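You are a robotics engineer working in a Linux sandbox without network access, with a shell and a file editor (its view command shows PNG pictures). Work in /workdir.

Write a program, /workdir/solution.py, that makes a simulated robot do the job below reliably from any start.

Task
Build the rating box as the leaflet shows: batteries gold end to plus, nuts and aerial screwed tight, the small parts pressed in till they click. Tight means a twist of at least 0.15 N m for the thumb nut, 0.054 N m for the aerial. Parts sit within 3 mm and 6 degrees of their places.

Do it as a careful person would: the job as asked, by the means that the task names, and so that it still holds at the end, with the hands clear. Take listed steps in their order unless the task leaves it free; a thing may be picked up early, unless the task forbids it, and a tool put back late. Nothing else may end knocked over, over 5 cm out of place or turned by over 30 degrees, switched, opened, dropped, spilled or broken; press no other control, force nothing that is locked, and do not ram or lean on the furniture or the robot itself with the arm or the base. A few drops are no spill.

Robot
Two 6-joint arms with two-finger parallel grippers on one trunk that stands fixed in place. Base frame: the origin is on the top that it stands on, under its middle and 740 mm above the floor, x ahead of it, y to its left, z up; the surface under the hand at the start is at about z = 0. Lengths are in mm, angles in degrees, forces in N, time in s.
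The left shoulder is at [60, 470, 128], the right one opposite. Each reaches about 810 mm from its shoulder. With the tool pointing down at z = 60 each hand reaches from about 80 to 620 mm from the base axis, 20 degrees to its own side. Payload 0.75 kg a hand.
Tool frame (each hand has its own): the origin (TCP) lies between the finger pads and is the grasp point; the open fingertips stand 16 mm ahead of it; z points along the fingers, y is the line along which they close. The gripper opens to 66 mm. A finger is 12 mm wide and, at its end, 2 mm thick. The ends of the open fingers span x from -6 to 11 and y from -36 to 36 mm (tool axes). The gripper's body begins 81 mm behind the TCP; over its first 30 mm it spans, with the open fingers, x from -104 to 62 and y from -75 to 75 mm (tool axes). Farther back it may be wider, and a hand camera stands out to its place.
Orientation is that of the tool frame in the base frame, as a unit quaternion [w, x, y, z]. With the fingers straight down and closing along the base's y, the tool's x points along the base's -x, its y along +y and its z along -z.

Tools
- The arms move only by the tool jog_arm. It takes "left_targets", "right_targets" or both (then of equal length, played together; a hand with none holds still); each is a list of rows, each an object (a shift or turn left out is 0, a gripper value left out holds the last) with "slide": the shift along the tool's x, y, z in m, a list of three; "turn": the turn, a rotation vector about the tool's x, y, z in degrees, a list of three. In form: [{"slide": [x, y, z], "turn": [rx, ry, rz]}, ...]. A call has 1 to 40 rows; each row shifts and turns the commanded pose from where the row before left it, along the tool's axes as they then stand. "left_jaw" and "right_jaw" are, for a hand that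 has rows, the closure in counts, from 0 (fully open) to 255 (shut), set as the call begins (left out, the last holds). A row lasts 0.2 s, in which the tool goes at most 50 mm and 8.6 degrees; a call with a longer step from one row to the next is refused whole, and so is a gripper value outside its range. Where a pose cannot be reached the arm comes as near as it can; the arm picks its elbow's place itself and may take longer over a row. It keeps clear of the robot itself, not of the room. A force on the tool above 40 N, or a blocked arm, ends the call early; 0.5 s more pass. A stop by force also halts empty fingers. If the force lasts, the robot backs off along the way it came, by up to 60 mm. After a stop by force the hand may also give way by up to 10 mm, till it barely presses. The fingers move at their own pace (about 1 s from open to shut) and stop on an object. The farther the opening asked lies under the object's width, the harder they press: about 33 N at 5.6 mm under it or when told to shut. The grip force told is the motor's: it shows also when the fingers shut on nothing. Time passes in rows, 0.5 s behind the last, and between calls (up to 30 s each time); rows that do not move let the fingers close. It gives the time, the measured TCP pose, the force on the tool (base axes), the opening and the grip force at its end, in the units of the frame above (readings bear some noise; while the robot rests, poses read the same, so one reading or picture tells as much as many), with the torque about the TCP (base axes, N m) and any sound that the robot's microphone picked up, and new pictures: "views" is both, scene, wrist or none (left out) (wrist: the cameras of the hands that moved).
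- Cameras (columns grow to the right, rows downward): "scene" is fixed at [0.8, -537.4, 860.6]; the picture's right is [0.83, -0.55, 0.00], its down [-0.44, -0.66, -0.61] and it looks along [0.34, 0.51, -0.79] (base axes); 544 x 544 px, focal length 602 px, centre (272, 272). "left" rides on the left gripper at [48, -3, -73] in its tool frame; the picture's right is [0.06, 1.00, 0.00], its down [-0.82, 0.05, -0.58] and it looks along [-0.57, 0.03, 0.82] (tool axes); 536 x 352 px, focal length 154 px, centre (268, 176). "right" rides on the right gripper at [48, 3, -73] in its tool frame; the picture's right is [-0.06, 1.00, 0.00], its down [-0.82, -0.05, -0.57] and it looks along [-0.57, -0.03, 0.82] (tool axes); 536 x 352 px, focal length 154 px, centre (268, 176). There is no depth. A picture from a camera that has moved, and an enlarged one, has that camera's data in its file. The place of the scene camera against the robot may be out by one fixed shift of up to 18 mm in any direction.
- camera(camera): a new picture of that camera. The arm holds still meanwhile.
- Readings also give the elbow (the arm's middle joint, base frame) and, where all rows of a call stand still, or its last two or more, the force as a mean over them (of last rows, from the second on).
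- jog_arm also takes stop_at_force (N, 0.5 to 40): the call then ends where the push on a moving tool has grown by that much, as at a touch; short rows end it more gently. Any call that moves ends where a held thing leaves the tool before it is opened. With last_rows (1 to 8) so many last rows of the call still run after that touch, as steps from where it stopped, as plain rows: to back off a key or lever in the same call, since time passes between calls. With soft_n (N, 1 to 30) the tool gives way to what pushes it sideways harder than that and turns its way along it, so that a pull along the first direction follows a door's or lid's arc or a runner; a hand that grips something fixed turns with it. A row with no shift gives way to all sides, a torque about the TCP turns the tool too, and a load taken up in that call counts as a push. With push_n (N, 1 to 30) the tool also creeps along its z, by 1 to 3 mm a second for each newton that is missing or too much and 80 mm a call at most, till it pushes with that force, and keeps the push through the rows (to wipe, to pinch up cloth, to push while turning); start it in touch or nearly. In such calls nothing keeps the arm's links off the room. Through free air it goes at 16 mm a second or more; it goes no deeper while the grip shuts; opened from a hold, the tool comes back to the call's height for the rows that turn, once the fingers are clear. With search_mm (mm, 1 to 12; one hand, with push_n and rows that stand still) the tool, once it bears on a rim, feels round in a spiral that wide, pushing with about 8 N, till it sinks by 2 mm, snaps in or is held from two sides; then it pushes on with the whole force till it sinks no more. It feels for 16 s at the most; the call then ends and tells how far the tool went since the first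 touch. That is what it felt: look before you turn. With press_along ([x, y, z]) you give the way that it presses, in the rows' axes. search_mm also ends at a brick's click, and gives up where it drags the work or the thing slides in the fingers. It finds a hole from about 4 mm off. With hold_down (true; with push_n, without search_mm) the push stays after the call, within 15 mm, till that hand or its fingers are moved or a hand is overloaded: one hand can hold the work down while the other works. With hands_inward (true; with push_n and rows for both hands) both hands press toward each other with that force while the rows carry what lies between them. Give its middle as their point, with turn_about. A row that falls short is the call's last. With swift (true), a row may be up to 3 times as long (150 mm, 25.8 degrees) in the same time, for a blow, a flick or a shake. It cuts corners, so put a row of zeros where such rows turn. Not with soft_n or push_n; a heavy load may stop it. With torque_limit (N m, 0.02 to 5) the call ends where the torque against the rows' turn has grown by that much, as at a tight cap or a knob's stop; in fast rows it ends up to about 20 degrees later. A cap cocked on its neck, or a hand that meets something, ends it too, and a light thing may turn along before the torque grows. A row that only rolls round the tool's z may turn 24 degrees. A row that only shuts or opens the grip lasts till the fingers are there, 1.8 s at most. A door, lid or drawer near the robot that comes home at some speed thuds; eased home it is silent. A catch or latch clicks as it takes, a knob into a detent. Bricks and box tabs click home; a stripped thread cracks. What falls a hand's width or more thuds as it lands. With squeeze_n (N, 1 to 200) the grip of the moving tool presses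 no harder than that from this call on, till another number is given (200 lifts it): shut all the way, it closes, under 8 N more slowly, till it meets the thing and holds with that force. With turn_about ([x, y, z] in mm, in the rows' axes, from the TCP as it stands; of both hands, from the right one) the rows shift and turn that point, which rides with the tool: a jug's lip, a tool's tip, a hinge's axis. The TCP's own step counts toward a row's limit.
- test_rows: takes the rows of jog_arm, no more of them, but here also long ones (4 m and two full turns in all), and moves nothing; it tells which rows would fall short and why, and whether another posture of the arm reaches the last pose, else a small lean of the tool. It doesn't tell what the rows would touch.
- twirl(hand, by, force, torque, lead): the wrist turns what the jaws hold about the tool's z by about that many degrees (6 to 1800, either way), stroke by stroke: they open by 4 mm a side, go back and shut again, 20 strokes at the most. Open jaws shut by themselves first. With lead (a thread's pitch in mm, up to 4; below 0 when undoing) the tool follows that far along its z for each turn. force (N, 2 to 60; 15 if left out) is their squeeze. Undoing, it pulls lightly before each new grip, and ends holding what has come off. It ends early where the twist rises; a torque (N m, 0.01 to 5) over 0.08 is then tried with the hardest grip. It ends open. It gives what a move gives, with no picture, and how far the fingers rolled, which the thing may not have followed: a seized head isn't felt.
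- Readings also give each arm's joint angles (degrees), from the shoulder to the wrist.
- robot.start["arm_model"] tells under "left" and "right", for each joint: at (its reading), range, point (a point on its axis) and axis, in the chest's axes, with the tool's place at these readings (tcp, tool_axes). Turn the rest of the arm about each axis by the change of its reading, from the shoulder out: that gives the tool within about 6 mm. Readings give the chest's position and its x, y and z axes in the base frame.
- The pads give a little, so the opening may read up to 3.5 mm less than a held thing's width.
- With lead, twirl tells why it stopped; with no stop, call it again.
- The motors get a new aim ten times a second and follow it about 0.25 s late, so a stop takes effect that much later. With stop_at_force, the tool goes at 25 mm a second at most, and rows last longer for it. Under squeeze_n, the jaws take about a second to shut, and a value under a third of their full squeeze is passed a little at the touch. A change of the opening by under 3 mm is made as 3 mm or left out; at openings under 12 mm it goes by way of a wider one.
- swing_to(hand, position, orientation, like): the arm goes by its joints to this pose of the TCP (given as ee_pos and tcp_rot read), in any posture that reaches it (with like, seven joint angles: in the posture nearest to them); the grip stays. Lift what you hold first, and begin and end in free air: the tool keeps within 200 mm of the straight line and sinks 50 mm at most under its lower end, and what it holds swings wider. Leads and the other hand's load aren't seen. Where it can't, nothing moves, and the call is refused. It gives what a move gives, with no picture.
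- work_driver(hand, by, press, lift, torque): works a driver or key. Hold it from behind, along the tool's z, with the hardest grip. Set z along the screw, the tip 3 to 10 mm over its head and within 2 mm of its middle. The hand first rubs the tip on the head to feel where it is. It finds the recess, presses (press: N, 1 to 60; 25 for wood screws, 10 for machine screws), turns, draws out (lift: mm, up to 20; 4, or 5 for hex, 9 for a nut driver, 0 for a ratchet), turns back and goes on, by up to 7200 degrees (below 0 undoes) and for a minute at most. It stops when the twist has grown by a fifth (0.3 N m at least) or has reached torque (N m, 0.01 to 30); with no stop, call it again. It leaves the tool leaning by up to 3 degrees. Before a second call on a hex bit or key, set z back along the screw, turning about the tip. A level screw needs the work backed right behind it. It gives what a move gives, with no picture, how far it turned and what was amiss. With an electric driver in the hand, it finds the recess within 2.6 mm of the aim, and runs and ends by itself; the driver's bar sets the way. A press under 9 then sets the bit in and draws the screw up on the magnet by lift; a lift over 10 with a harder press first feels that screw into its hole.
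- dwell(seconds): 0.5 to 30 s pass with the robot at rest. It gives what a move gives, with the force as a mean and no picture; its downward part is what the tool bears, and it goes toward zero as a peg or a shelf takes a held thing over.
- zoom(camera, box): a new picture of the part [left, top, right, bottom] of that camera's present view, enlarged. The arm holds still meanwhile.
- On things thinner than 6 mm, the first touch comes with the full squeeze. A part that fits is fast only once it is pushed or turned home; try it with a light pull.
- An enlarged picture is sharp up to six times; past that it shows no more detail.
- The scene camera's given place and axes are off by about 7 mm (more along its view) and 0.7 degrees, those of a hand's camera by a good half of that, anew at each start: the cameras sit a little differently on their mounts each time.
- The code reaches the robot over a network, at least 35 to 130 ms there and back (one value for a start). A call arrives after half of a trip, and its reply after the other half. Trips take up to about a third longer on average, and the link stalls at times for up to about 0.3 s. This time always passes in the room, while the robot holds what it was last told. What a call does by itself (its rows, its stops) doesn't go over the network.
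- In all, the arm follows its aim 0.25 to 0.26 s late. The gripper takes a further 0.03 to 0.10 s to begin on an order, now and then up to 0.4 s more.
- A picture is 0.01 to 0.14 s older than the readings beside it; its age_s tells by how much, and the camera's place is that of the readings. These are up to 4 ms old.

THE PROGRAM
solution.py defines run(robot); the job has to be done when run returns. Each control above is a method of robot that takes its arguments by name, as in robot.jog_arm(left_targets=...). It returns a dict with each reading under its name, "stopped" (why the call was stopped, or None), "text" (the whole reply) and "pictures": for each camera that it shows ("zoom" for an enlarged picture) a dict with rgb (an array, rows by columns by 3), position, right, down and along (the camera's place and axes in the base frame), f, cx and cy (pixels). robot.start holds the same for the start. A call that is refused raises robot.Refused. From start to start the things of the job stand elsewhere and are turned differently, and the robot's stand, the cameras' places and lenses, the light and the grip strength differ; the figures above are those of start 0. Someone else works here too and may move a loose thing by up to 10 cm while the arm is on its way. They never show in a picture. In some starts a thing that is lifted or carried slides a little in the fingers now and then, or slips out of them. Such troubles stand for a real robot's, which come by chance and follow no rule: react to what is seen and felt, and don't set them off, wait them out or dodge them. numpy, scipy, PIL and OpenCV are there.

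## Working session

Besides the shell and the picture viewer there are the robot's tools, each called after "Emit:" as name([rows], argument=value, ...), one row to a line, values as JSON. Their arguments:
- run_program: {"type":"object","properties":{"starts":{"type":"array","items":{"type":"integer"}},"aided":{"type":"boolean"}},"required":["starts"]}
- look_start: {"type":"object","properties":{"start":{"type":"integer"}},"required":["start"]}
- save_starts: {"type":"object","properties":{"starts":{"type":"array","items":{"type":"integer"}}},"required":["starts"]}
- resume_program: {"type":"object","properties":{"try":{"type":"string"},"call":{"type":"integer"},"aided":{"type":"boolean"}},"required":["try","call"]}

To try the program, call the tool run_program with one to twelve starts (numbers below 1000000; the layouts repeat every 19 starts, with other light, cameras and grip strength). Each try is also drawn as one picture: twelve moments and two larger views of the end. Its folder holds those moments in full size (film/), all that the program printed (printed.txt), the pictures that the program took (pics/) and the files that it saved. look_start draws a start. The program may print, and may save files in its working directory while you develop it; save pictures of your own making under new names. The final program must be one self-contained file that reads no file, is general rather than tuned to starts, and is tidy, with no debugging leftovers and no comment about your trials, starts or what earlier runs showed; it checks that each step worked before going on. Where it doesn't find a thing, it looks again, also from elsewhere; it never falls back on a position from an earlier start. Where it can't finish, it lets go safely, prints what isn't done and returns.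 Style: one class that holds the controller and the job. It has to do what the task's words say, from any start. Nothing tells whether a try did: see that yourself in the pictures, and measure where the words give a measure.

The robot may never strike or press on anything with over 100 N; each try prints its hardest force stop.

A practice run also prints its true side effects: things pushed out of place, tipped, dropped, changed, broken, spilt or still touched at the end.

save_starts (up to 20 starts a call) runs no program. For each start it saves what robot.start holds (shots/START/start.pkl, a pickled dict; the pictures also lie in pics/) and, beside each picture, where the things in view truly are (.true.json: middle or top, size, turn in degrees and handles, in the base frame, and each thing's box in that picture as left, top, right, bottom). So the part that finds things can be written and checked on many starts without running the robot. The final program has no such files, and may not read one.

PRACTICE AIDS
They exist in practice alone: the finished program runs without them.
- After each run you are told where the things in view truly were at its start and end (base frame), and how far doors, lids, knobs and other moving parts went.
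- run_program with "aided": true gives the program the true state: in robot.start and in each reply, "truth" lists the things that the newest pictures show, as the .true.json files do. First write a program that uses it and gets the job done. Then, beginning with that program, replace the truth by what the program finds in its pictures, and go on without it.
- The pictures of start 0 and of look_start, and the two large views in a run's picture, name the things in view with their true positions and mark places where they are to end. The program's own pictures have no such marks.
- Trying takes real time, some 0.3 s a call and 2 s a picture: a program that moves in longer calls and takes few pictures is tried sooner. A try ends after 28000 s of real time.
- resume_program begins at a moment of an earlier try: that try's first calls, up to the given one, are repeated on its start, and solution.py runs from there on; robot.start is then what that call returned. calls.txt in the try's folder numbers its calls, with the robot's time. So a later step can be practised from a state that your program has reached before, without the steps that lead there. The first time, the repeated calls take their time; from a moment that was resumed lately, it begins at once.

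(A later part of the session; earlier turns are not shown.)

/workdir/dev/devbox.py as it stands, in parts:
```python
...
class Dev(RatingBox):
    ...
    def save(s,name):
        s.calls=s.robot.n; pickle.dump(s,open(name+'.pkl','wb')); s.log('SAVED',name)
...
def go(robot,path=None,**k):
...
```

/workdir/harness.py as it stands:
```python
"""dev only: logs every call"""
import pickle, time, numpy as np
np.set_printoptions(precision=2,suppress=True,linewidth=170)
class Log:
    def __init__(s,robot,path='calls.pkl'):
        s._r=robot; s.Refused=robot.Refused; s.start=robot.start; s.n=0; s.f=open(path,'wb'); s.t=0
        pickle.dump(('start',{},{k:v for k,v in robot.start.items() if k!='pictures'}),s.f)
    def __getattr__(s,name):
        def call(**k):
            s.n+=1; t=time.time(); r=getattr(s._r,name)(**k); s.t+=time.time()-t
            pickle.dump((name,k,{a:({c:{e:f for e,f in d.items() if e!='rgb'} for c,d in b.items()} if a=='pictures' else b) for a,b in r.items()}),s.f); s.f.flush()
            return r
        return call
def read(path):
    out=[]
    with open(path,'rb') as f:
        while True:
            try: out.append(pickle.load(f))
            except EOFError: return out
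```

```bash
cd /workdir && cat > dev/pv.py <<'EOF'
"""python dev/pv.py RUN cols from to [scale]: montage of a run's pictures by call number"""
import sys,glob,os
from PIL import Image, ImageDraw
run='/workdir/runs/'+sys.argv[1]; cols=int(sys.argv[2]); lo,hi=int(sys.argv[3]),int(sys.argv[4]); k=float(sys.argv[5]) if len(sys.argv)>5 else .6
fs=sorted((int(os.path.basename(f).split('_')[0]),f) for f in glob.glob(run+'/pics/*.png')); fs=[x for x in fs if lo<=x[0]<=hi]
w,h=int(536*k),int(352*k); W=Image.new('RGB',(w*cols,h*((len(fs)+cols-1)//cols)))
for i,(n,f) in enumerate(fs):
    im=Image.open(f).convert('RGB'); im.thumbnail((w,h)); ImageDraw.Draw(im).text((3,3),str(n),fill=(255,255,0)); W.paste(im,(w*(i%cols),h*(i//cols)))
W.save('/workdir/v/a.png'); print([n for n,_ in fs])
EOF
python dev/pv.py 056_start52 5 142 312
```

```text
[142, 144, 151, 155, 158, 160, 173, 176, 188, 192, 196, 203, 207, 212, 225, 235, 236, 239, 241, 242, 253, 257, 264, 267, 270, 276, 281, 286, 287, 290, 291, 294, 296, 298, 301, 304, 308, 312]
```

View /workdir/v/a.png

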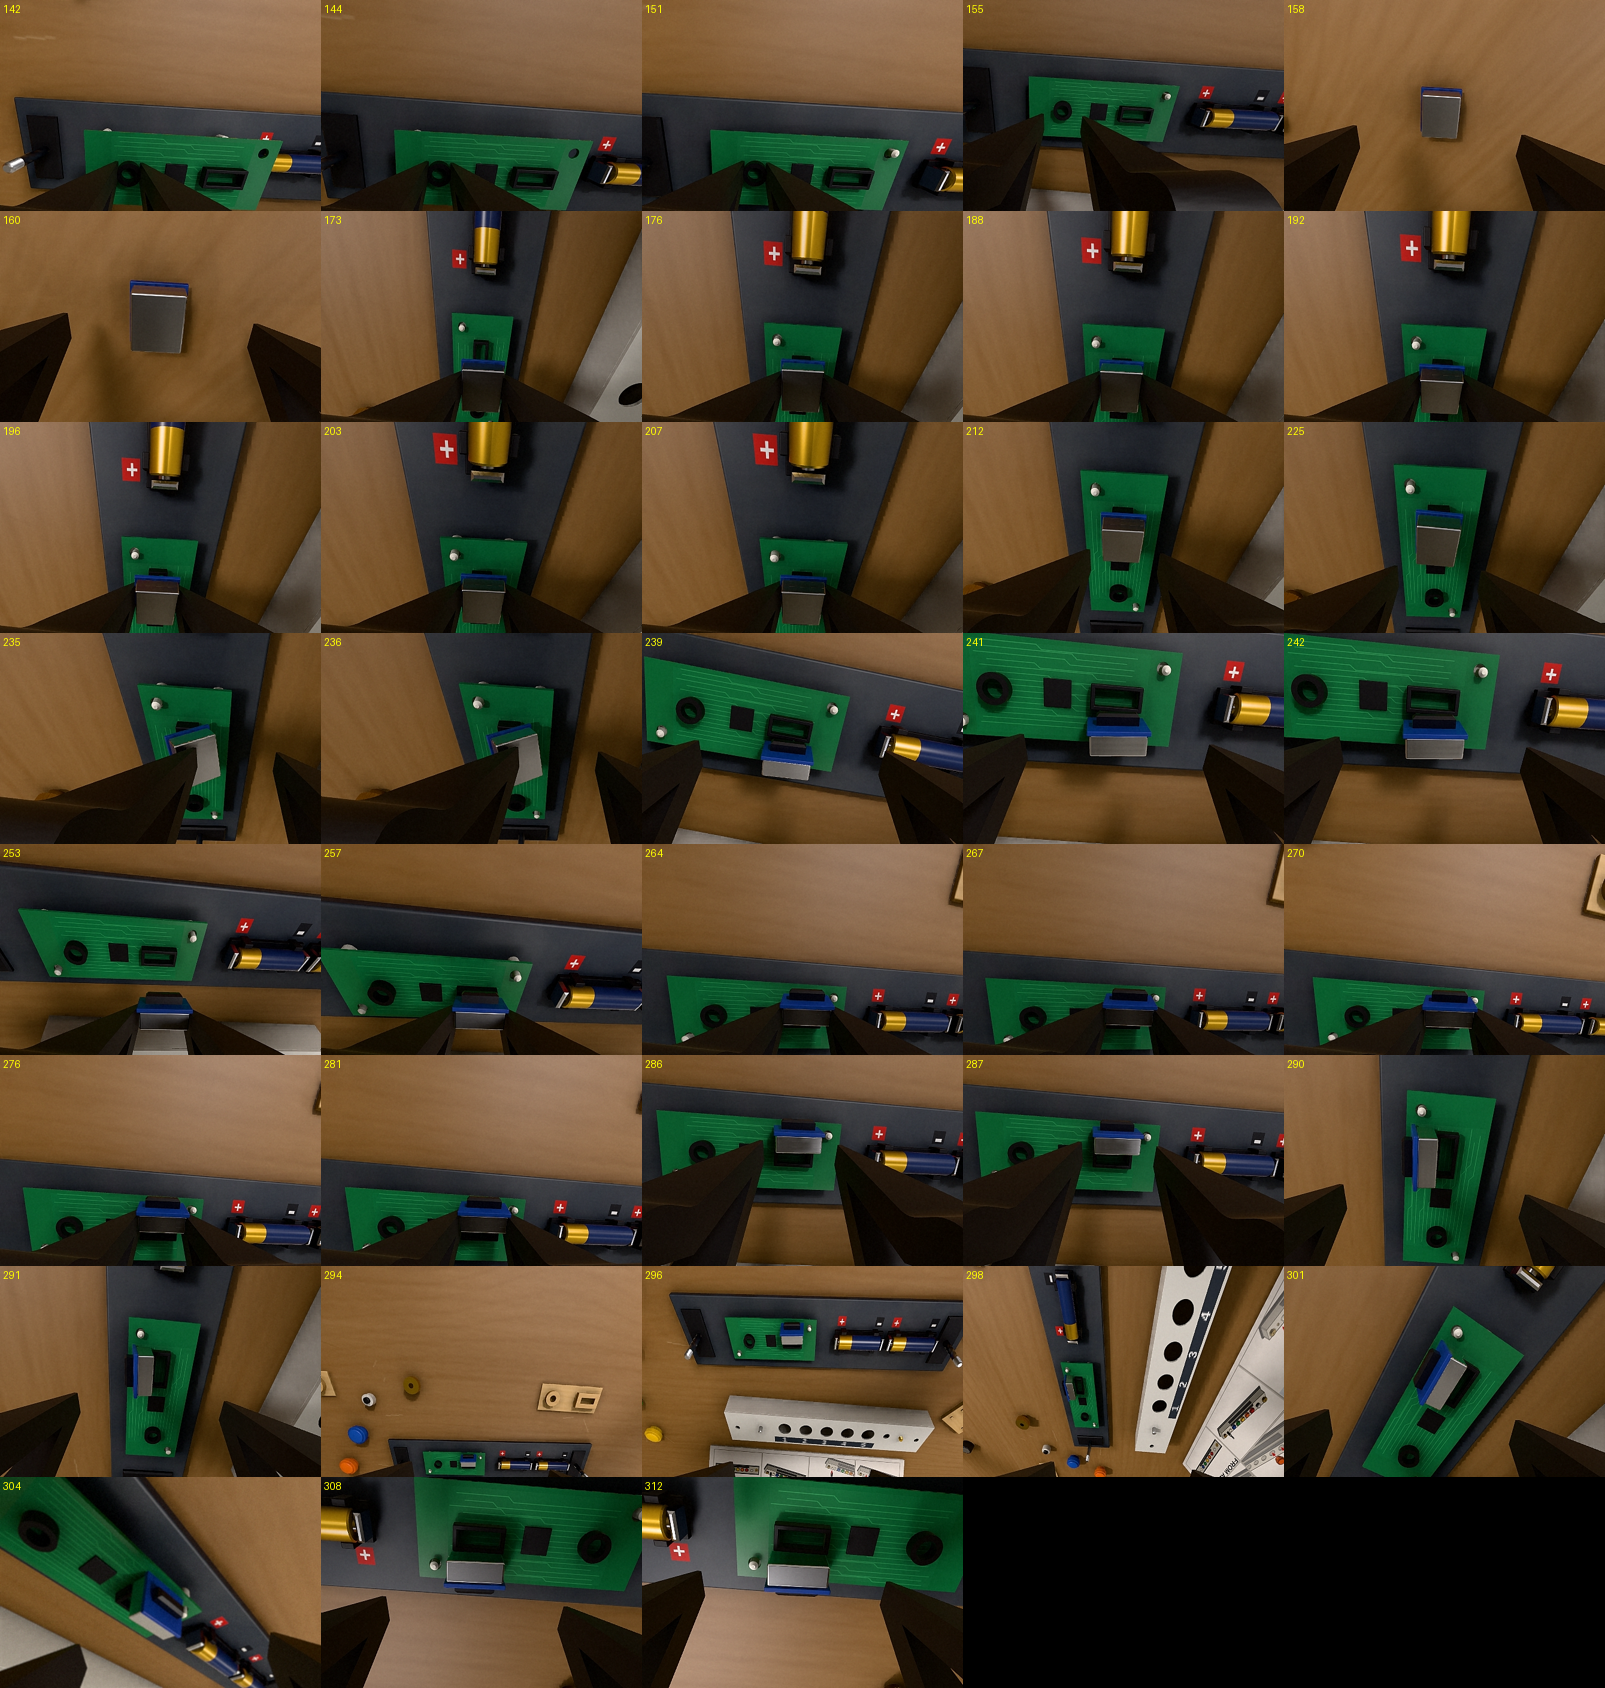

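```bash
cd /workdir && cat dev/st.py; cat > solution.py <<'EOF'
import sys; sys.path[:0]=['/workdir/dev']
from devbox import *
def run(robot): go(robot, patience=12)
EOF
```

```text
"""per-step summary: python dev/st.py 'runs/05[01]*' kind..."""
import sys,glob,re
for kind in sys.argv[2:]:
    print('==',kind)
    for d in sorted(glob.glob(sys.argv[1])):
        on=False; o=''
        for l in open(d+'/log.txt'):
            w=l.split()
            if len(w)<2: continue
            if w[1]=='STEP':
                on=w[3]==kind
                if on and o: o+=' ||'
            if not on: continue
            if w[1]=='HOVER': o+=' |'
            if w[1]=='PUSH': o+=' '+('s' if 'search' in l else ('T' if 'open 0.0' in l else '')+w[2])+('!' if 'click' in l else '')
            if w[1]=='GAUGE':
                g=re.findall(r'\[([^\]]*)\]',l); o+='('+','.join(g[0].split())+(';'+g[1].replace(' ','').strip('()').replace('.0','') if g[1] else '')+')'
            if w[1]=='INSPECT': g=re.findall(r'\[([^\]]*)\]',l); o+=' I['+g[0].split()[2]+' l'+w[w.index('lean')+1]+';'+g[1].replace(' ','').strip('()').replace('.0','')+']'
            if w[1] in('SETBACK',): o+=' X'
            if 'pop' in w: o+=' POP'
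        if o: print(d[5:].replace('_start','/'),o[:330])
```

Emit:
run_program(starts=[52,71,56,57,58,59,60,61,62,63,64,65], aided=true)

```text
start 52: the program ran to its end; ended at 2325 s after 941 calls; force stops 0; side effects: none; picture: runs/057_start52/film.png
truly, at the start (base frame, mm): rating box chassis middle [362.0, 137.0, 33.0], turned -88.0 degrees; circuit board middle [207.0, 428.0, 22.0], turned -95.0 degrees; rating box hood middle [485.0, 165.0, 28.0], turned 89.0 degrees; battery middle [426.0, 419.0, 15.0], turned -119.0 degrees; battery middle [470.0, 395.0, 15.0], turned -119.0 degrees; radio module middle [191.0, 107.0, 8.0], turned 126.0 degrees; buzzer middle [109.0, 41.0, 8.0], turned -12.0 degrees; thumb nut middle [85.0, 182.0, 9.0], turned -146.0 degrees; thumb nut middle [250.0, 17.0, 9.0], turned -140.0 degrees; red push button middle [208.0, -289.0, 12.0], turned -73.0 degrees; orange push button middle [384.0, -112.0, 12.0], turned 6.0 degrees; yellow push button middle [538.0, -166.0, 12.0], turned -146.0 degrees; green push button middle [466.0, -160.0, 12.0], turned -98.0 degrees; blue push button middle [326.0, -80.0, 12.0], turned 165.0 degrees; volume knob middle [105.0, -61.0, 9.0], turned 140.0 degrees; lamp lens middle [273.0, -51.0, 10.0], turned 105.0 degrees
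truly, at the end (base frame, mm): rating box chassis middle [357.0, 138.0, 33.0], turned -88.0 degrees; circuit board middle [359.0, 79.0, 24.0], turned -88.0 degrees; rating box hood middle [357.0, 138.0, 37.0], turned -88.0 degrees; battery middle [354.0, 246.0, 21.0], turned -88.0 degrees; radio module middle [359.0, 103.0, 31.0], turned -88.0 degrees; thumb nut middle [362.0, -14.0, 62.0], turned 107.0 degrees; thumb nut middle [352.0, 290.0, 62.0], turned -140.0 degrees; red push button middle [359.0, 213.0, 54.0], turned -35.0 degrees; orange push button middle [360.0, 178.0, 54.0], turned -30.0 degrees; yellow push button middle [361.0, 143.0, 54.0], turned -151.0 degrees; green push button middle [362.0, 108.0, 54.0], turned -24.0 degrees; blue push button middle [363.0, 73.0, 54.0], turned 167.0 degrees; volume knob middle [357.0, 252.0, 62.0], turned 162.0 degrees; lamp lens middle [364.0, 41.0, 58.0], turned 137.0 degrees; aerial middle [365.0, 17.0, 90.0], turned -25.0 degrees; board rest middle [207.0, 428.0, 9.0], turned -95.0 degrees
radio: the radio is not where it was
The rating box is built.

start 71: the program ran to its end; ended at 1858 s after 832 calls; force stops 0; side effects: none; picture: runs/057_start71/film.png
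truly, at the start (base frame, mm): rating box chassis middle [362.0, 137.0, 33.0], turned -88.0 degrees; circuit board middle [207.0, 428.0, 22.0], turned -95.0 degrees; rating box hood middle [485.0, 165.0, 28.0], turned 89.0 degrees; battery middle [426.0, 419.0, 15.0], turned -119.0 degrees; battery middle [470.0, 395.0, 15.0], turned -119.0 degrees; radio module middle [191.0, 107.0, 8.0], turned 126.0 degrees; buzzer middle [109.0, 41.0, 8.0], turned -12.0 degrees; thumb nut middle [85.0, 182.0, 9.0], turned -146.0 degrees; thumb nut middle [250.0, 17.0, 9.0], turned -140.0 degrees; red push button middle [208.0, -289.0, 12.0], turned -73.0 degrees; orange push button middle [384.0, -112.0, 12.0], turned 6.0 degrees; yellow push button middle [538.0, -166.0, 12.0], turned -146.0 degrees; green push button middle [466.0, -160.0, 12.0], turned -98.0 degrees; blue push button middle [326.0, -80.0, 12.0], turned 165.0 degrees; volume knob middle [105.0, -61.0, 9.0], turned 140.0 degrees; lamp lens middle [273.0, -51.0, 10.0], turned 105.0 degrees
truly, at the end (base frame, mm): rating box chassis middle [357.0, 139.0, 33.0], turned -88.0 degrees; circuit board middle [359.0, 80.0, 24.0], turned -88.0 degrees; rating box hood middle [357.0, 140.0, 37.0], turned -88.0 degrees; battery middle [356.0, 183.0, 21.0], turned -88.0 degrees; thumb nut middle [363.0, -13.0, 62.0], turned 34.0 degrees; red push button middle [358.0, 214.0, 54.0], turned -39.0 degrees; orange push button middle [359.0, 179.0, 54.0], turned -34.0 degrees; yellow push button middle [361.0, 144.0, 54.0], turned -94.0 degrees; green push button middle [362.0, 109.0, 54.0], turned 23.0 degrees; blue push button middle [363.0, 74.0, 54.0], turned -171.0 degrees; lamp lens middle [364.0, 42.0, 58.0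], turned 138.0 degrees; aerial middle [365.0, 18.0, 90.0], turned -129.0 degrees; board rest middle [207.0, 429.0, 9.0], turned -95.0 degrees; module holder middle [255.0, 250.0, 6.0], turned -90.0 degrees; cell cradle middle [446.0, 408.0, 5.0], turned -119.0 degrees; aerial holder middle [257.0, -152.0, 6.0], turned -88.0 degrees
yellow: the yellow is not where it was
The rating box is built.

start 56: the program ran to its end; ended at 1956 s after 842 calls; force stops 0; side effects: none; picture: runs/057_start56/film.png
truly, at the start (base frame, mm): rating box chassis middle [361.0, -28.0, 33.0], turned 97.0 degrees; circuit board middle [174.0, 254.0, 22.0], turned -88.0 degrees; rating box hood middle [481.0, 40.0, 28.0], turned -91.0 degrees; battery middle [461.0, 303.0, 15.0], turned -67.0 degrees; battery middle [507.0, 323.0, 15.0], turned -67.0 degrees; radio module middle [250.0, -88.0, 8.0], turned -166.0 degrees; buzzer middle [269.0, 313.0, 8.0], turned 88.0 degrees; thumb nut middle [335.0, 267.0, 9.0], turned 45.0 degrees; thumb nut middle [422.0, -248.0, 9.0], turned 172.0 degrees; red push button middle [540.0, -329.0, 12.0], turned -34.0 degrees; orange push button middle [92.0, -71.0, 12.0], turned -177.0 degrees; yellow push button middle [256.0, -324.0, 12.0], turned 149.0 degrees; green push button middle [490.0, -213.0, 12.0], turned -99.0 degrees; blue push button middle [165.0, 32.0, 12.0], turned 157.0 degrees; volume knob middle [131.0, -256.0, 9.0], turned -146.0 degrees; lamp lens middle [368.0, -466.0, 10.0], turned 179.0 degrees
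truly, at the end (base frame, mm): rating box chassis middle [361.0, -28.0, 33.0], turned 96.0 degrees; rating box hood middle [361.0, -29.0, 37.0], turned 97.0 degrees; battery middle [373.0, -135.0, 21.0], turned 96.0 degrees; radio module middle [356.0, 9.0, 31.0], turned 97.0 degrees; buzzer middle [350.0, 60.0, 31.0], turned 76.0 degrees; thumb nut middle [344.0, 123.0, 62.0], turned -121.0 degrees; thumb nut middle [378.0, -179.0, 62.0], turned 51.0 degrees; red push button middle [365.0, -103.0, 54.0], turned 27.0 degrees; orange push button middle [361.0, -68.0, 54.0], turned -52.0 degrees; yellow push button middle [357.0, -33.0, 54.0], turned -159.0 degrees; green push button middle [353.0, 2.0, 54.0], turned -35.0 degrees; blue push button middle [349.0, 37.0, 54.0], turned 165.0 degrees; volume knob middle [370.0, -141.0, 62.0], turned -152.0 degrees; lamp lens middle [346.0, 68.0, 58.0], turned 11.0 degrees; aerial middle [343.0, 92.0, 91.0], turned 155.0 degrees; board rest middle [174.0, 254.0, 9.0], turned -88.0 degrees
battery: the battery slipped out of the fingers
hood: the hood slipped out of the fingers
hood: the hood slipped out of the fingers
The rating box is built.

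start 57: the program ran to its end; ended at 1683 s after 715 calls; force stops 0; side effects: none; picture: runs/057_start57/film.png
truly, at the start (base frame, mm): rating box chassis middle [363.0, 20.0, 33.0], turned -83.0 degrees; circuit board middle [309.0, 278.0, 22.0], turned -78.0 degrees; rating box hood middle [491.0, 26.0, 28.0], turned -88.0 degrees; battery middle [385.0, 309.0, 15.0], turned -77.0 degrees; battery middle [434.0, 320.0, 15.0], turned -77.0 degrees; radio module middle [129.0, 310.0, 8.0], turned -27.0 degrees; buzzer middle [198.0, 73.0, 8.0], turned -68.0 degrees; thumb nut middle [132.0, 98.0, 9.0], turned 162.0 degrees; thumb nut middle [186.0, 240.0, 9.0], turned -13.0 degrees; red push button middle [260.0, -108.0, 12.0], turned -95.0 degrees; orange push button middle [515.0, -377.0, 12.0], turned 170.0 degrees; yellow push button middle [415.0, -296.0, 12.0], turned 139.0 degrees; green push button middle [222.0, -285.0, 12.0], turned 146.0 degrees; blue push button middle [436.0, -383.0, 12.0], turned 160.0 degrees; volume knob middle [228.0, -176.0, 9.0], turned -62.0 degrees; lamp lens middle [249.0, 43.0, 10.0], turned -14.0 degrees
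truly, at the end (base frame, mm): rating box chassis middle [361.0, 21.0, 33.0], turned -83.0 degrees; circuit board middle [369.0, -39.0, 24.0], turned -83.0 degrees; rating box hood middle [361.0, 21.0, 37.0], turned -83.0 degrees; battery middle [348.0, 128.0, 21.0], turned -84.0 degrees; battery middle [356.0, 64.0, 21.0], turned -84.0 degrees; thumb nut middle [379.0, -130.0, 62.0], turned 116.0 degrees; red push button middle [356.0, 95.0, 54.0], turned -98.0 degrees; orange push button middle [360.0, 60.0, 54.0], turned -153.0 degrees; yellow push button middle [364.0, 25.0, 54.0], turned -170.0 degrees; green push button middle [368.0, -10.0, 54.0], turned 91.0 degrees; blue push button middle [373.0, -44.0, 54.0], turned -129.0 degrees; volume knob middle [351.0, 133.0, 62.0], turned -88.0 degrees; lamp lens middle [376.0, -76.0, 58.0], turned 126.0 degrees; aerial middle [379.0, -100.0, 91.0], turned 67.0 degrees; board rest middle [309.0, 278.0, 9.0], turned -78.0 degrees; cell cradle middle [408.0, 314.0, 5.0], turned -76.0 degrees
The rating box is built.

start 58: the program ran to its end; ended at 2120 s after 864 calls; force stops 0; side effects: none; picture: runs/057_start58/film.png
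truly, at the start (base frame, mm): rating box chassis middle [321.0, -67.0, 33.0], turned -92.0 degrees; circuit board middle [206.0, 241.0, 22.0], turned -110.0 degrees; rating box hood middle [423.0, -17.0, 28.0], turned -92.0 degrees; battery middle [361.0, 235.0, 15.0], turned -116.0 degrees; battery middle [406.0, 213.0, 15.0], turned -116.0 degrees; radio module middle [489.0, 126.0, 8.0], turned -164.0 degrees; buzzer middle [241.0, 7.0, 8.0], turned 63.0 degrees; thumb nut middle [87.0, -34.0, 9.0], turned -54.0 degrees; thumb nut middle [178.0, 0.0, 9.0], turned -150.0 degrees; red push button middle [247.0, -376.0, 12.0], turned 155.0 degrees; orange push button middle [189.0, -159.0, 12.0], turned 32.0 degrees; yellow push button middle [204.0, -102.0, 12.0], turned 133.0 degrees; green push button middle [348.0, -508.0, 12.0], turned 175.0 degrees; blue push button middle [468.0, -226.0, 12.0], turned -8.0 degrees; volume knob middle [418.0, -228.0, 9.0], turned -152.0 degrees; lamp lens middle [276.0, -475.0, 10.0], turned 166.0 degrees
truly, at the end (base frame, mm): rating box chassis middle [319.0, -69.0, 33.0], turned -92.0 degrees; rating box hood middle [319.0, -69.0, 37.0], turned -92.0 degrees; battery middle [321.0, -25.0, 22.0], turned -93.0 degrees; battery middle [323.0, 39.0, 21.0], turned -92.0 degrees; radio module middle [317.0, -106.0, 31.0], turned -93.0 degrees; thumb nut middle [313.0, -221.0, 62.0], turned 93.0 degrees; thumb nut middle [325.0, 83.0, 62.0], turned 84.0 degrees; red push button middle [326.0, 5.0, 54.0], turned 99.0 degrees; orange push button middle [324.0, -30.0, 54.0], turned 31.0 degrees; yellow push button middle [323.0, -65.0, 54.0], turned 133.0 degrees; green push button middle [321.0, -100.0, 54.0], turned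 -112.0 degrees; blue push button middle [320.0, -135.0, 54.0], turned -75.0 degrees; volume knob middle [327.0, 44.0, 62.0], turned -97.0 degrees; lamp lens middle [319.0, -167.0, 58.0], turned -139.0 degrees; aerial middle [318.0, -191.0, 91.0], turned 60.0 degrees; aerial holder middle [213.0, -295.0, 6.0], turned -100.0 degrees
nut: the nut slipped out of the fingers
The rating box is built.

start 59: the program ran to its end; ended at 2046 s after 855 calls; force stops 0; side effects: none; picture: runs/057_start59/film.png
truly, at the start (base frame, mm): rating box chassis middle [296.0, 46.0, 33.0], turned 90.0 degrees; circuit board middle [232.0, 347.0, 22.0], turned -108.0 degrees; rating box hood middle [393.0, 8.0, 28.0], turned 89.0 degrees; battery middle [373.0, 259.0, 15.0], turned -94.0 degrees; battery middle [423.0, 255.0, 15.0], turned -94.0 degrees; radio module middle [356.0, 328.0, 8.0], turned 180.0 degrees; buzzer middle [468.0, 161.0, 8.0], turned 106.0 degrees; thumb nut middle [134.0, -181.0, 9.0], turned -107.0 degrees; thumb nut middle [283.0, -194.0, 9.0], turned -138.0 degrees; red push button middle [338.0, -233.0, 12.0], turned 147.0 degrees; orange push button middle [92.0, -297.0, 12.0], turned 159.0 degrees; yellow push button middle [410.0, -228.0, 12.0], turned 18.0 degrees; green push button middle [196.0, 2.0, 12.0], turned -51.0 degrees; blue push button middle [504.0, -268.0, 12.0], turned 147.0 degrees; volume knob middle [313.0, -349.0, 9.0], turned 124.0 degrees; lamp lens middle [226.0, -312.0, 10.0], turned 95.0 degrees
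truly, at the end (base frame, mm): rating box chassis middle [296.0, 45.0, 33.0], turned 89.0 degrees; circuit board middle [296.0, 105.0, 24.0], turned 90.0 degrees; rating box hood middle [296.0, 45.0, 37.0], turned 89.0 degrees; battery middle [295.0, -63.0, 21.0], turned 90.0 degrees; radio module middle [296.0, 81.0, 31.0], turned 88.0 degrees; buzzer middle [296.0, 133.0, 31.0], turned 41.0 degrees; thumb nut middle [298.0, 197.0, 62.0], turned -135.0 degrees; thumb nut middle [295.0, -107.0, 62.0], turned 123.0 degrees; red push button middle [291.0, -29.0, 54.0], turned 159.0 degrees; orange push button middle [291.0, 6.0, 54.0], turned 5.0 degrees; yellow push button middle [292.0, 41.0, 54.0], turned 86.0 degrees; green push button middle [292.0, 76.0, 54.0], turned -82.0 degrees; blue push button middle [292.0, 111.0, 54.0], turned -159.0 degrees; volume knob middle [291.0, -68.0, 62.0], turned 154.0 degrees; lamp lens middle [293.0, 143.0, 58.0], turned 174.0 degrees; aerial middle [293.0, 167.0, 90.0], turned 106.0 degrees
nut: the nut slipped out of the fingers
nut: the nut slipped out of the fingers
The rating box is built.

start 60: the program ran to its end; ended at 401 s after 171 calls; force stops 0; side effects: none; picture: runs/057_start60/film.png
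truly, at the start (base frame, mm): rating box chassis middle [315.0, 88.0, 33.0], turned -88.0 degrees; circuit board middle [178.0, 341.0, 22.0], turned -75.0 degrees; rating box hood middle [408.0, -7.0, 28.0], turned -92.0 degrees; battery middle [430.0, 322.0, 15.0], turned -77.0 degrees; battery middle [479.0, 334.0, 15.0], turned -77.0 degrees; radio module middle [266.0, 311.0, 8.0], turned 0.0 degrees; buzzer middle [258.0, -146.0, 8.0], turned -137.0 degrees; thumb nut middle [310.0, -130.0, 9.0], turned 48.0 degrees; thumb nut middle [160.0, 122.0, 9.0], turned 67.0 degrees; red push button middle [140.0, -239.0, 12.0], turned -126.0 degrees; orange push button middle [473.0, -240.0, 12.0], turned 63.0 degrees; yellow push button middle [385.0, -293.0, 12.0], turned 105.0 degrees; green push button middle [220.0, 68.0, 12.0], turned -22.0 degrees; blue push button middle [135.0, -46.0, 12.0], turned 28.0 degrees; volume knob middle [133.0, -169.0, 9.0], turned -47.0 degrees; lamp lens middle [149.0, 61.0, 10.0], turned 150.0 degrees
truly, at the end (base frame, mm): rating box chassis middle [315.0, 88.0, 33.0], turned -88.0 degrees; circuit board middle [316.0, 25.0, 31.0], turned -86.0 degrees; rating box hood middle [408.0, -7.0, 28.0], turned -92.0 degrees; battery middle [310.0, 195.0, 21.0], turned -87.0 degrees; battery middle [313.0, 132.0, 21.0], turned -87.0 degrees; radio module middle [266.0, 311.0, 8.0], turned 0.0 degrees; buzzer middle [258.0, -146.0, 8.0], turned -137.0 degrees; thumb nut middle [310.0, -130.0, 9.0], turned 48.0 degrees; thumb nut middle [160.0, 122.0, 9.0], turned 67.0 degrees; red push button middle [140.0, -239.0, 12.0], turned -126.0 degrees; orange push button middle [473.0, -240.0, 12.0], turned 63.0 degrees; yellow push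 button middle [385.0, -293.0, 12.0], turned 105.0 degrees; green push button middle [220.0, 68.0, 12.0], turned -22.0 degrees; blue push button middle [135.0, -46.0, 12.0], turned 28.0 degrees; volume knob middle [133.0, -169.0, 9.0], turned -47.0 degrees; lamp lens middle [149.0, 61.0, 10.0], turned 150.0 degrees
board: the board slipped out of the fingers
board: no hand can bring the board to its place
board: no hand can bring the board to its place
board: no hand can bring the board to its place
board: no hand can bring the board to its place
board: no hand can bring the board to its place
board: no hand can bring the board to its place
board: no hand can bring the board to its place
board: no hand can bring the board to its place
board: no hand can bring the board to its place
board: no hand can bring the board to its place
board: no hand can bring the board to its place

start 61: the program ran to its end; ended at 1373 s after 629 calls; force stops 0; side effects: none; picture: runs/057_start61/film.png
truly, at the start (base frame, mm): rating box chassis middle [241.0, -2.0, 33.0], turned -88.0 degrees; circuit board middle [174.0, 294.0, 22.0], turned -122.0 degrees; rating box hood middle [397.0, -5.0, 28.0], turned -93.0 degrees; battery middle [286.0, 302.0, 15.0], turned -114.0 degrees; battery middle [331.0, 282.0, 15.0], turned -114.0 degrees; radio module middle [117.0, -35.0, 8.0], turned -144.0 degrees; buzzer middle [423.0, 261.0, 8.0], turned -76.0 degrees; thumb nut middle [47.0, 130.0, 9.0], turned 24.0 degrees; thumb nut middle [66.0, -76.0, 9.0], turned -93.0 degrees; red push button middle [224.0, -254.0, 12.0], turned 176.0 degrees; orange push button middle [386.0, -254.0, 12.0], turned -131.0 degrees; yellow push button middle [7.0, -115.0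, 12.0], turned 88.0 degrees; green push button middle [161.0, -349.0, 12.0], turned -29.0 degrees; blue push button middle [250.0, -361.0, 12.0], turned -5.0 degrees; volume knob middle [-3.0, 119.0, 9.0], turned -178.0 degrees; lamp lens middle [342.0, -34.0, 10.0], turned 6.0 degrees
truly, at the end (base frame, mm): rating box chassis middle [243.0, -4.0, 33.0], turned -88.0 degrees; circuit board middle [245.0, -63.0, 24.0], turned -88.0 degrees; rating box hood middle [243.0, -3.0, 37.0], turned -88.0 degrees; battery middle [242.0, 40.0, 21.0], turned -88.0 degrees; battery middle [240.0, 104.0, 21.0], turned -88.0 degrees; buzzer middle [246.0, -91.0, 31.0], turned -115.0 degrees; thumb nut middle [238.0, 148.0, 62.0], turned -163.0 degrees; thumb nut middle [247.0, -156.0, 62.0], turned -66.0 degrees; red push button middle [244.0, 71.0, 54.0], turned 160.0 degrees; orange push button middle [245.0, 36.0, 54.0], turned -85.0 degrees; yellow push button middle [246.0, 1.0, 54.0], turned -61.0 degrees; green push button middle [247.0, -34.0, 54.0], turned 41.0 degrees; blue push button middle [248.0, -69.0, 54.0], turned 44.0 degrees; volume knob middle [243.0, 110.0, 62.0], turned -21.0 degrees; lamp lens middle [249.0, -101.0, 58.0], turned -19.0 degrees; aerial middle [250.0, -125.0, 90.0], turned 3.0 degrees
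The rating box is built.

start 62: the program ran to its end; ended at 1762 s after 769 calls; force stops 0; side effects: none; picture: runs/057_start62/film.png
truly, at the start (base frame, mm): rating box chassis middle [340.0, -39.0, 33.0], turned -90.0 degrees; circuit board middle [148.0, 224.0, 22.0], turned -124.0 degrees; rating box hood middle [440.0, -80.0, 28.0], turned -90.0 degrees; battery middle [349.0, 230.0, 15.0], turned -94.0 degrees; battery middle [399.0, 227.0, 15.0], turned -94.0 degrees; radio module middle [220.0, -37.0, 8.0], turned 165.0 degrees; buzzer middle [328.0, 163.0, 8.0], turned -149.0 degrees; thumb nut middle [272.0, -309.0, 9.0], turned -178.0 degrees; thumb nut middle [215.0, -150.0, 9.0], turned 7.0 degrees; red push button middle [457.0, -400.0, 12.0], turned 101.0 degrees; yellow push button middle [440.0, -312.0, 12.0], turned 131.0 degrees; green push button middle [277.0, -438.0, 12.0], turned -136.0 degrees; blue push button middle [454.0, -471.0, 12.0], turned 11.0 degrees; volume knob middle [359.0, -387.0, 9.0], turned -159.0 degrees; lamp lens middle [156.0, -61.0, 10.0], turned -112.0 degrees; module holder middle [205.0, 50.0, 6.0], turned -90.0 degrees
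truly, at the end (base frame, mm): rating box chassis middle [338.0, -38.0, 33.0], turned -90.0 degrees; rating box hood middle [339.0, -38.0, 37.0], turned -90.0 degrees; battery middle [339.0, 70.0, 21.0], turned -90.0 degrees; battery middle [338.0, 6.0, 21.0], turned -90.0 degrees; buzzer middle [338.0, -126.0, 31.0], turned -115.0 degrees; thumb nut middle [338.0, -190.0, 62.0], turned 167.0 degrees; thumb nut middle [339.0, 114.0, 62.0], turned 3.0 degrees; red push button middle [343.0, 36.0, 54.0], turned 144.0 degrees; orange push button middle [343.0, 1.0, 54.0], turned 140.0 degrees; yellow push button middle [343.0, -34.0, 54.0], turned 161.0 degrees; green push button middle [343.0, -69.0, 54.0], turned -62.0 degrees; blue push button middle [342.0, -104.0, 54.0], turned 86.0 degrees; volume knob middle [343.0, 75.0, 62.0], turned -45.0 degrees; lamp lens middle [342.0, -136.0, 58.0], turned -137.0 degrees; aerial middle [342.0, -160.0, 90.0], turned 20.0 degrees; aerial holder middle [134.0, -231.0, 6.0], turned -103.0 degrees
nut: the nut is not where it was
The rating box is built.

start 63: the program ran to its end; ended at 1839 s after 837 calls; force stops 0; side effects: none; picture: runs/057_start63/film.png
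truly, at the start (base frame, mm): rating box chassis middle [211.0, 63.0, 33.0], turned 96.0 degrees; circuit board middle [34.0, 296.0, 22.0], turned -67.0 degrees; rating box hood middle [331.0, 32.0, 28.0], turned -93.0 degrees; battery middle [242.0, 342.0, 15.0], turned -107.0 degrees; battery middle [290.0, 327.0, 15.0], turned -107.0 degrees; radio module middle [113.0, 66.0, 8.0], turned -152.0 degrees; buzzer middle [360.0, 285.0, 8.0], turned 86.0 degrees; thumb nut middle [77.0, -72.0, 9.0], turned 113.0 degrees; thumb nut middle [84.0, -5.0, 9.0], turned -18.0 degrees; red push button middle [213.0, -243.0, 12.0], turned 68.0 degrees; orange push button middle [301.0, -370.0, 12.0], turned 64.0 degrees; yellow push button middle [290.0, -171.0, 12.0], turned -10.0 degrees; green push button middle [135.0, -305.0, 12.0], turned 79.0 degrees; volume knob middle [261.0, -294.0, 9.0], turned 140.0 degrees; lamp lens middle [372.0, -216.0, 10.0], turned -147.0 degrees; aerial middle [-29.0, -164.0, 42.0], turned 161.0 degrees
truly, at the end (base frame, mm): rating box chassis middle [212.0, 62.0, 33.0], turned 96.0 degrees; rating box hood middle [212.0, 62.0, 37.0], turned 96.0 degrees; battery middle [216.0, 18.0, 21.0], turned 95.0 degrees; battery middle [223.0, -46.0, 21.0], turned 96.0 degrees; buzzer middle [203.0, 150.0, 31.0], turned 94.0 degrees; thumb nut middle [227.0, -89.0, 62.0], turned 136.0 degrees; thumb nut middle [196.0, 213.0, 62.0], turned -137.0 degrees; red push button middle [215.0, -12.0, 54.0], turned -42.0 degrees; orange push button middle [212.0, 23.0, 54.0], turned 130.0 degrees; yellow push button middle [208.0, 58.0, 54.0], turned 39.0 degrees; green push button middle [204.0, 93.0, 54.0], turned -20.0 degrees; blue push button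 middle [201.0, 128.0, 54.0], turned 95.0 degrees; volume knob middle [219.0, -50.0, 62.0], turned 164.0 degrees; lamp lens middle [198.0, 159.0, 58.0], turned 63.0 degrees; aerial middle [195.0, 183.0, 90.0], turned -111.0 degrees; cell cradle middle [264.0, 335.0, 5.0], turned -107.0 degrees
red: the red slipped out of the fingers
lens: the left hand missed the lens
The rating box is built.

start 64: the program ran to its end; ended at 2133 s after 919 calls; force stops 0; side effects: none; picture: runs/057_start64/film.png
truly, at the start (base frame, mm): rating box chassis middle [346.0, 82.0, 33.0], turned -96.0 degrees; circuit board middle [307.0, 442.0, 22.0], turned -93.0 degrees; rating box hood middle [479.0, 155.0, 28.0], turned 92.0 degrees; battery middle [369.0, 382.0, 15.0], turned -87.0 degrees; battery middle [419.0, 384.0, 15.0], turned -87.0 degrees; radio module middle [91.0, 264.0, 8.0], turned -21.0 degrees; buzzer middle [418.0, 486.0, 8.0], turned 154.0 degrees; thumb nut middle [164.0, 205.0, 9.0], turned -56.0 degrees; thumb nut middle [428.0, -171.0, 9.0], turned -111.0 degrees; red push button middle [295.0, -329.0, 12.0], turned 81.0 degrees; orange push button middle [488.0, -170.0, 12.0], turned 125.0 degrees; yellow push button middle [475.0, -80.0, 12.0], turned -115.0 degrees; green push button middle [332.0, -214.0, 12.0], turned -81.0 degrees; blue push button middle [239.0, 139.0, 12.0], turned -123.0 degrees; volume knob middle [242.0, -224.0, 9.0], turned -116.0 degrees; lamp lens middle [230.0, -8.0, 10.0], turned 21.0 degrees
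truly, at the end (base frame, mm): rating box chassis middle [345.0, 84.0, 33.0], turned -95.0 degrees; circuit board middle [338.0, 25.0, 24.0], turned -95.0 degrees; rating box hood middle [344.0, 85.0, 37.0], turned -95.0 degrees; battery middle [355.0, 191.0, 22.0], turned -96.0 degrees; buzzer middle [336.0, -3.0, 31.0], turned 94.0 degrees; thumb nut middle [359.0, 235.0, 62.0], turned -86.0 degrees; thumb nut middle [330.0, -67.0, 62.0], turned -148.0 degrees; red push button middle [355.0, 158.0, 54.0], turned 121.0 degrees; orange push button middle [352.0, 123.0, 54.0], turned -151.0 degrees; yellow push button middle [349.0, 88.0, 54.0], turned -100.0 degrees; green push button middle [345.0, 53.0, 54.0], turned -18.0 degrees; blue push button middle [342.0, 19.0, 54.0], turned -167.0 degrees; volume knob middle [359.0, 197.0, 62.0], turned -73.0 degrees; lamp lens middle [339.0, -13.0, 58.0], turned 79.0 degrees; aerial middle [337.0, -37.0, 90.0], turned 109.0 degrees; board rest middle [307.0, 442.0, 9.0], turned -93.0 degrees
battery: the battery slipped out of the fingers
battery: the battery is nowhere to be seen
yellow: a pose is out of reach
The rating box is built.

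start 65: the program ran to its end; ended at 1715 s after 718 calls; force stops 0; side effects: none; picture: runs/057_start65/film.png
truly, at the start (base frame, mm): rating box chassis middle [327.0, -10.0, 33.0], turned -89.0 degrees; circuit board middle [170.0, 259.0, 22.0], turned -69.0 degrees; rating box hood middle [447.0, -172.0, 28.0], turned -77.0 degrees; battery middle [356.0, 240.0, 15.0], turned -89.0 degrees; battery middle [406.0, 241.0, 15.0], turned -89.0 degrees; radio module middle [175.0, -135.0, 8.0], turned -90.0 degrees; buzzer middle [283.0, 233.0, 8.0], turned 122.0 degrees; thumb nut middle [146.0, 53.0, 9.0], turned -60.0 degrees; thumb nut middle [477.0, 122.0, 9.0], turned -56.0 degrees; red push button middle [129.0, -174.0, 12.0], turned 89.0 degrees; orange push button middle [274.0, -366.0, 12.0], turned 65.0 degrees; yellow push button middle [92.0, -341.0, 12.0], turned 15.0 degrees; green push button middle [44.0, -280.0, 12.0], turned 150.0 degrees; blue push button middle [202.0, -49.0, 12.0], turned -36.0 degrees; volume knob middle [428.0, 115.0, 9.0], turned 54.0 degrees; lamp lens middle [86.0, -140.0, 10.0], turned 64.0 degrees
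truly, at the end (base frame, mm): rating box chassis middle [327.0, -10.0, 33.0], turned -89.0 degrees; rating box hood middle [327.0, -10.0, 37.0], turned -89.0 degrees; battery middle [326.0, 98.0, 21.0], turned -89.0 degrees; battery middle [327.0, 34.0, 21.0], turned -89.0 degrees; buzzer middle [328.0, -97.0, 31.0], turned 47.0 degrees; thumb nut middle [330.0, -162.0, 62.0], turned -129.0 degrees; thumb nut middle [325.0, 142.0, 62.0], turned -82.0 degrees; red push button middle [330.0, 64.0, 54.0], turned 22.0 degrees; orange push button middle [330.0, 29.0, 54.0], turned 21.0 degrees; yellow push button middle [331.0, -6.0, 54.0], turned -146.0 degrees; green push button middle [331.0, -41.0, 54.0], turned -16.0 degrees; blue push button middle [332.0, -76.0, 54.0], turned -36.0 degrees; volume knob middle [329.0, 103.0, 62.0], turned 25.0 degrees; lamp lens middle [332.0, -108.0, 58.0], turned -157.0 degrees; aerial middle [333.0, -132.0, 90.0], turned 48.0 degrees; aerial holder middle [250.0, -274.0, 6.0], turned -111.0 degrees
The rating box is built.
```

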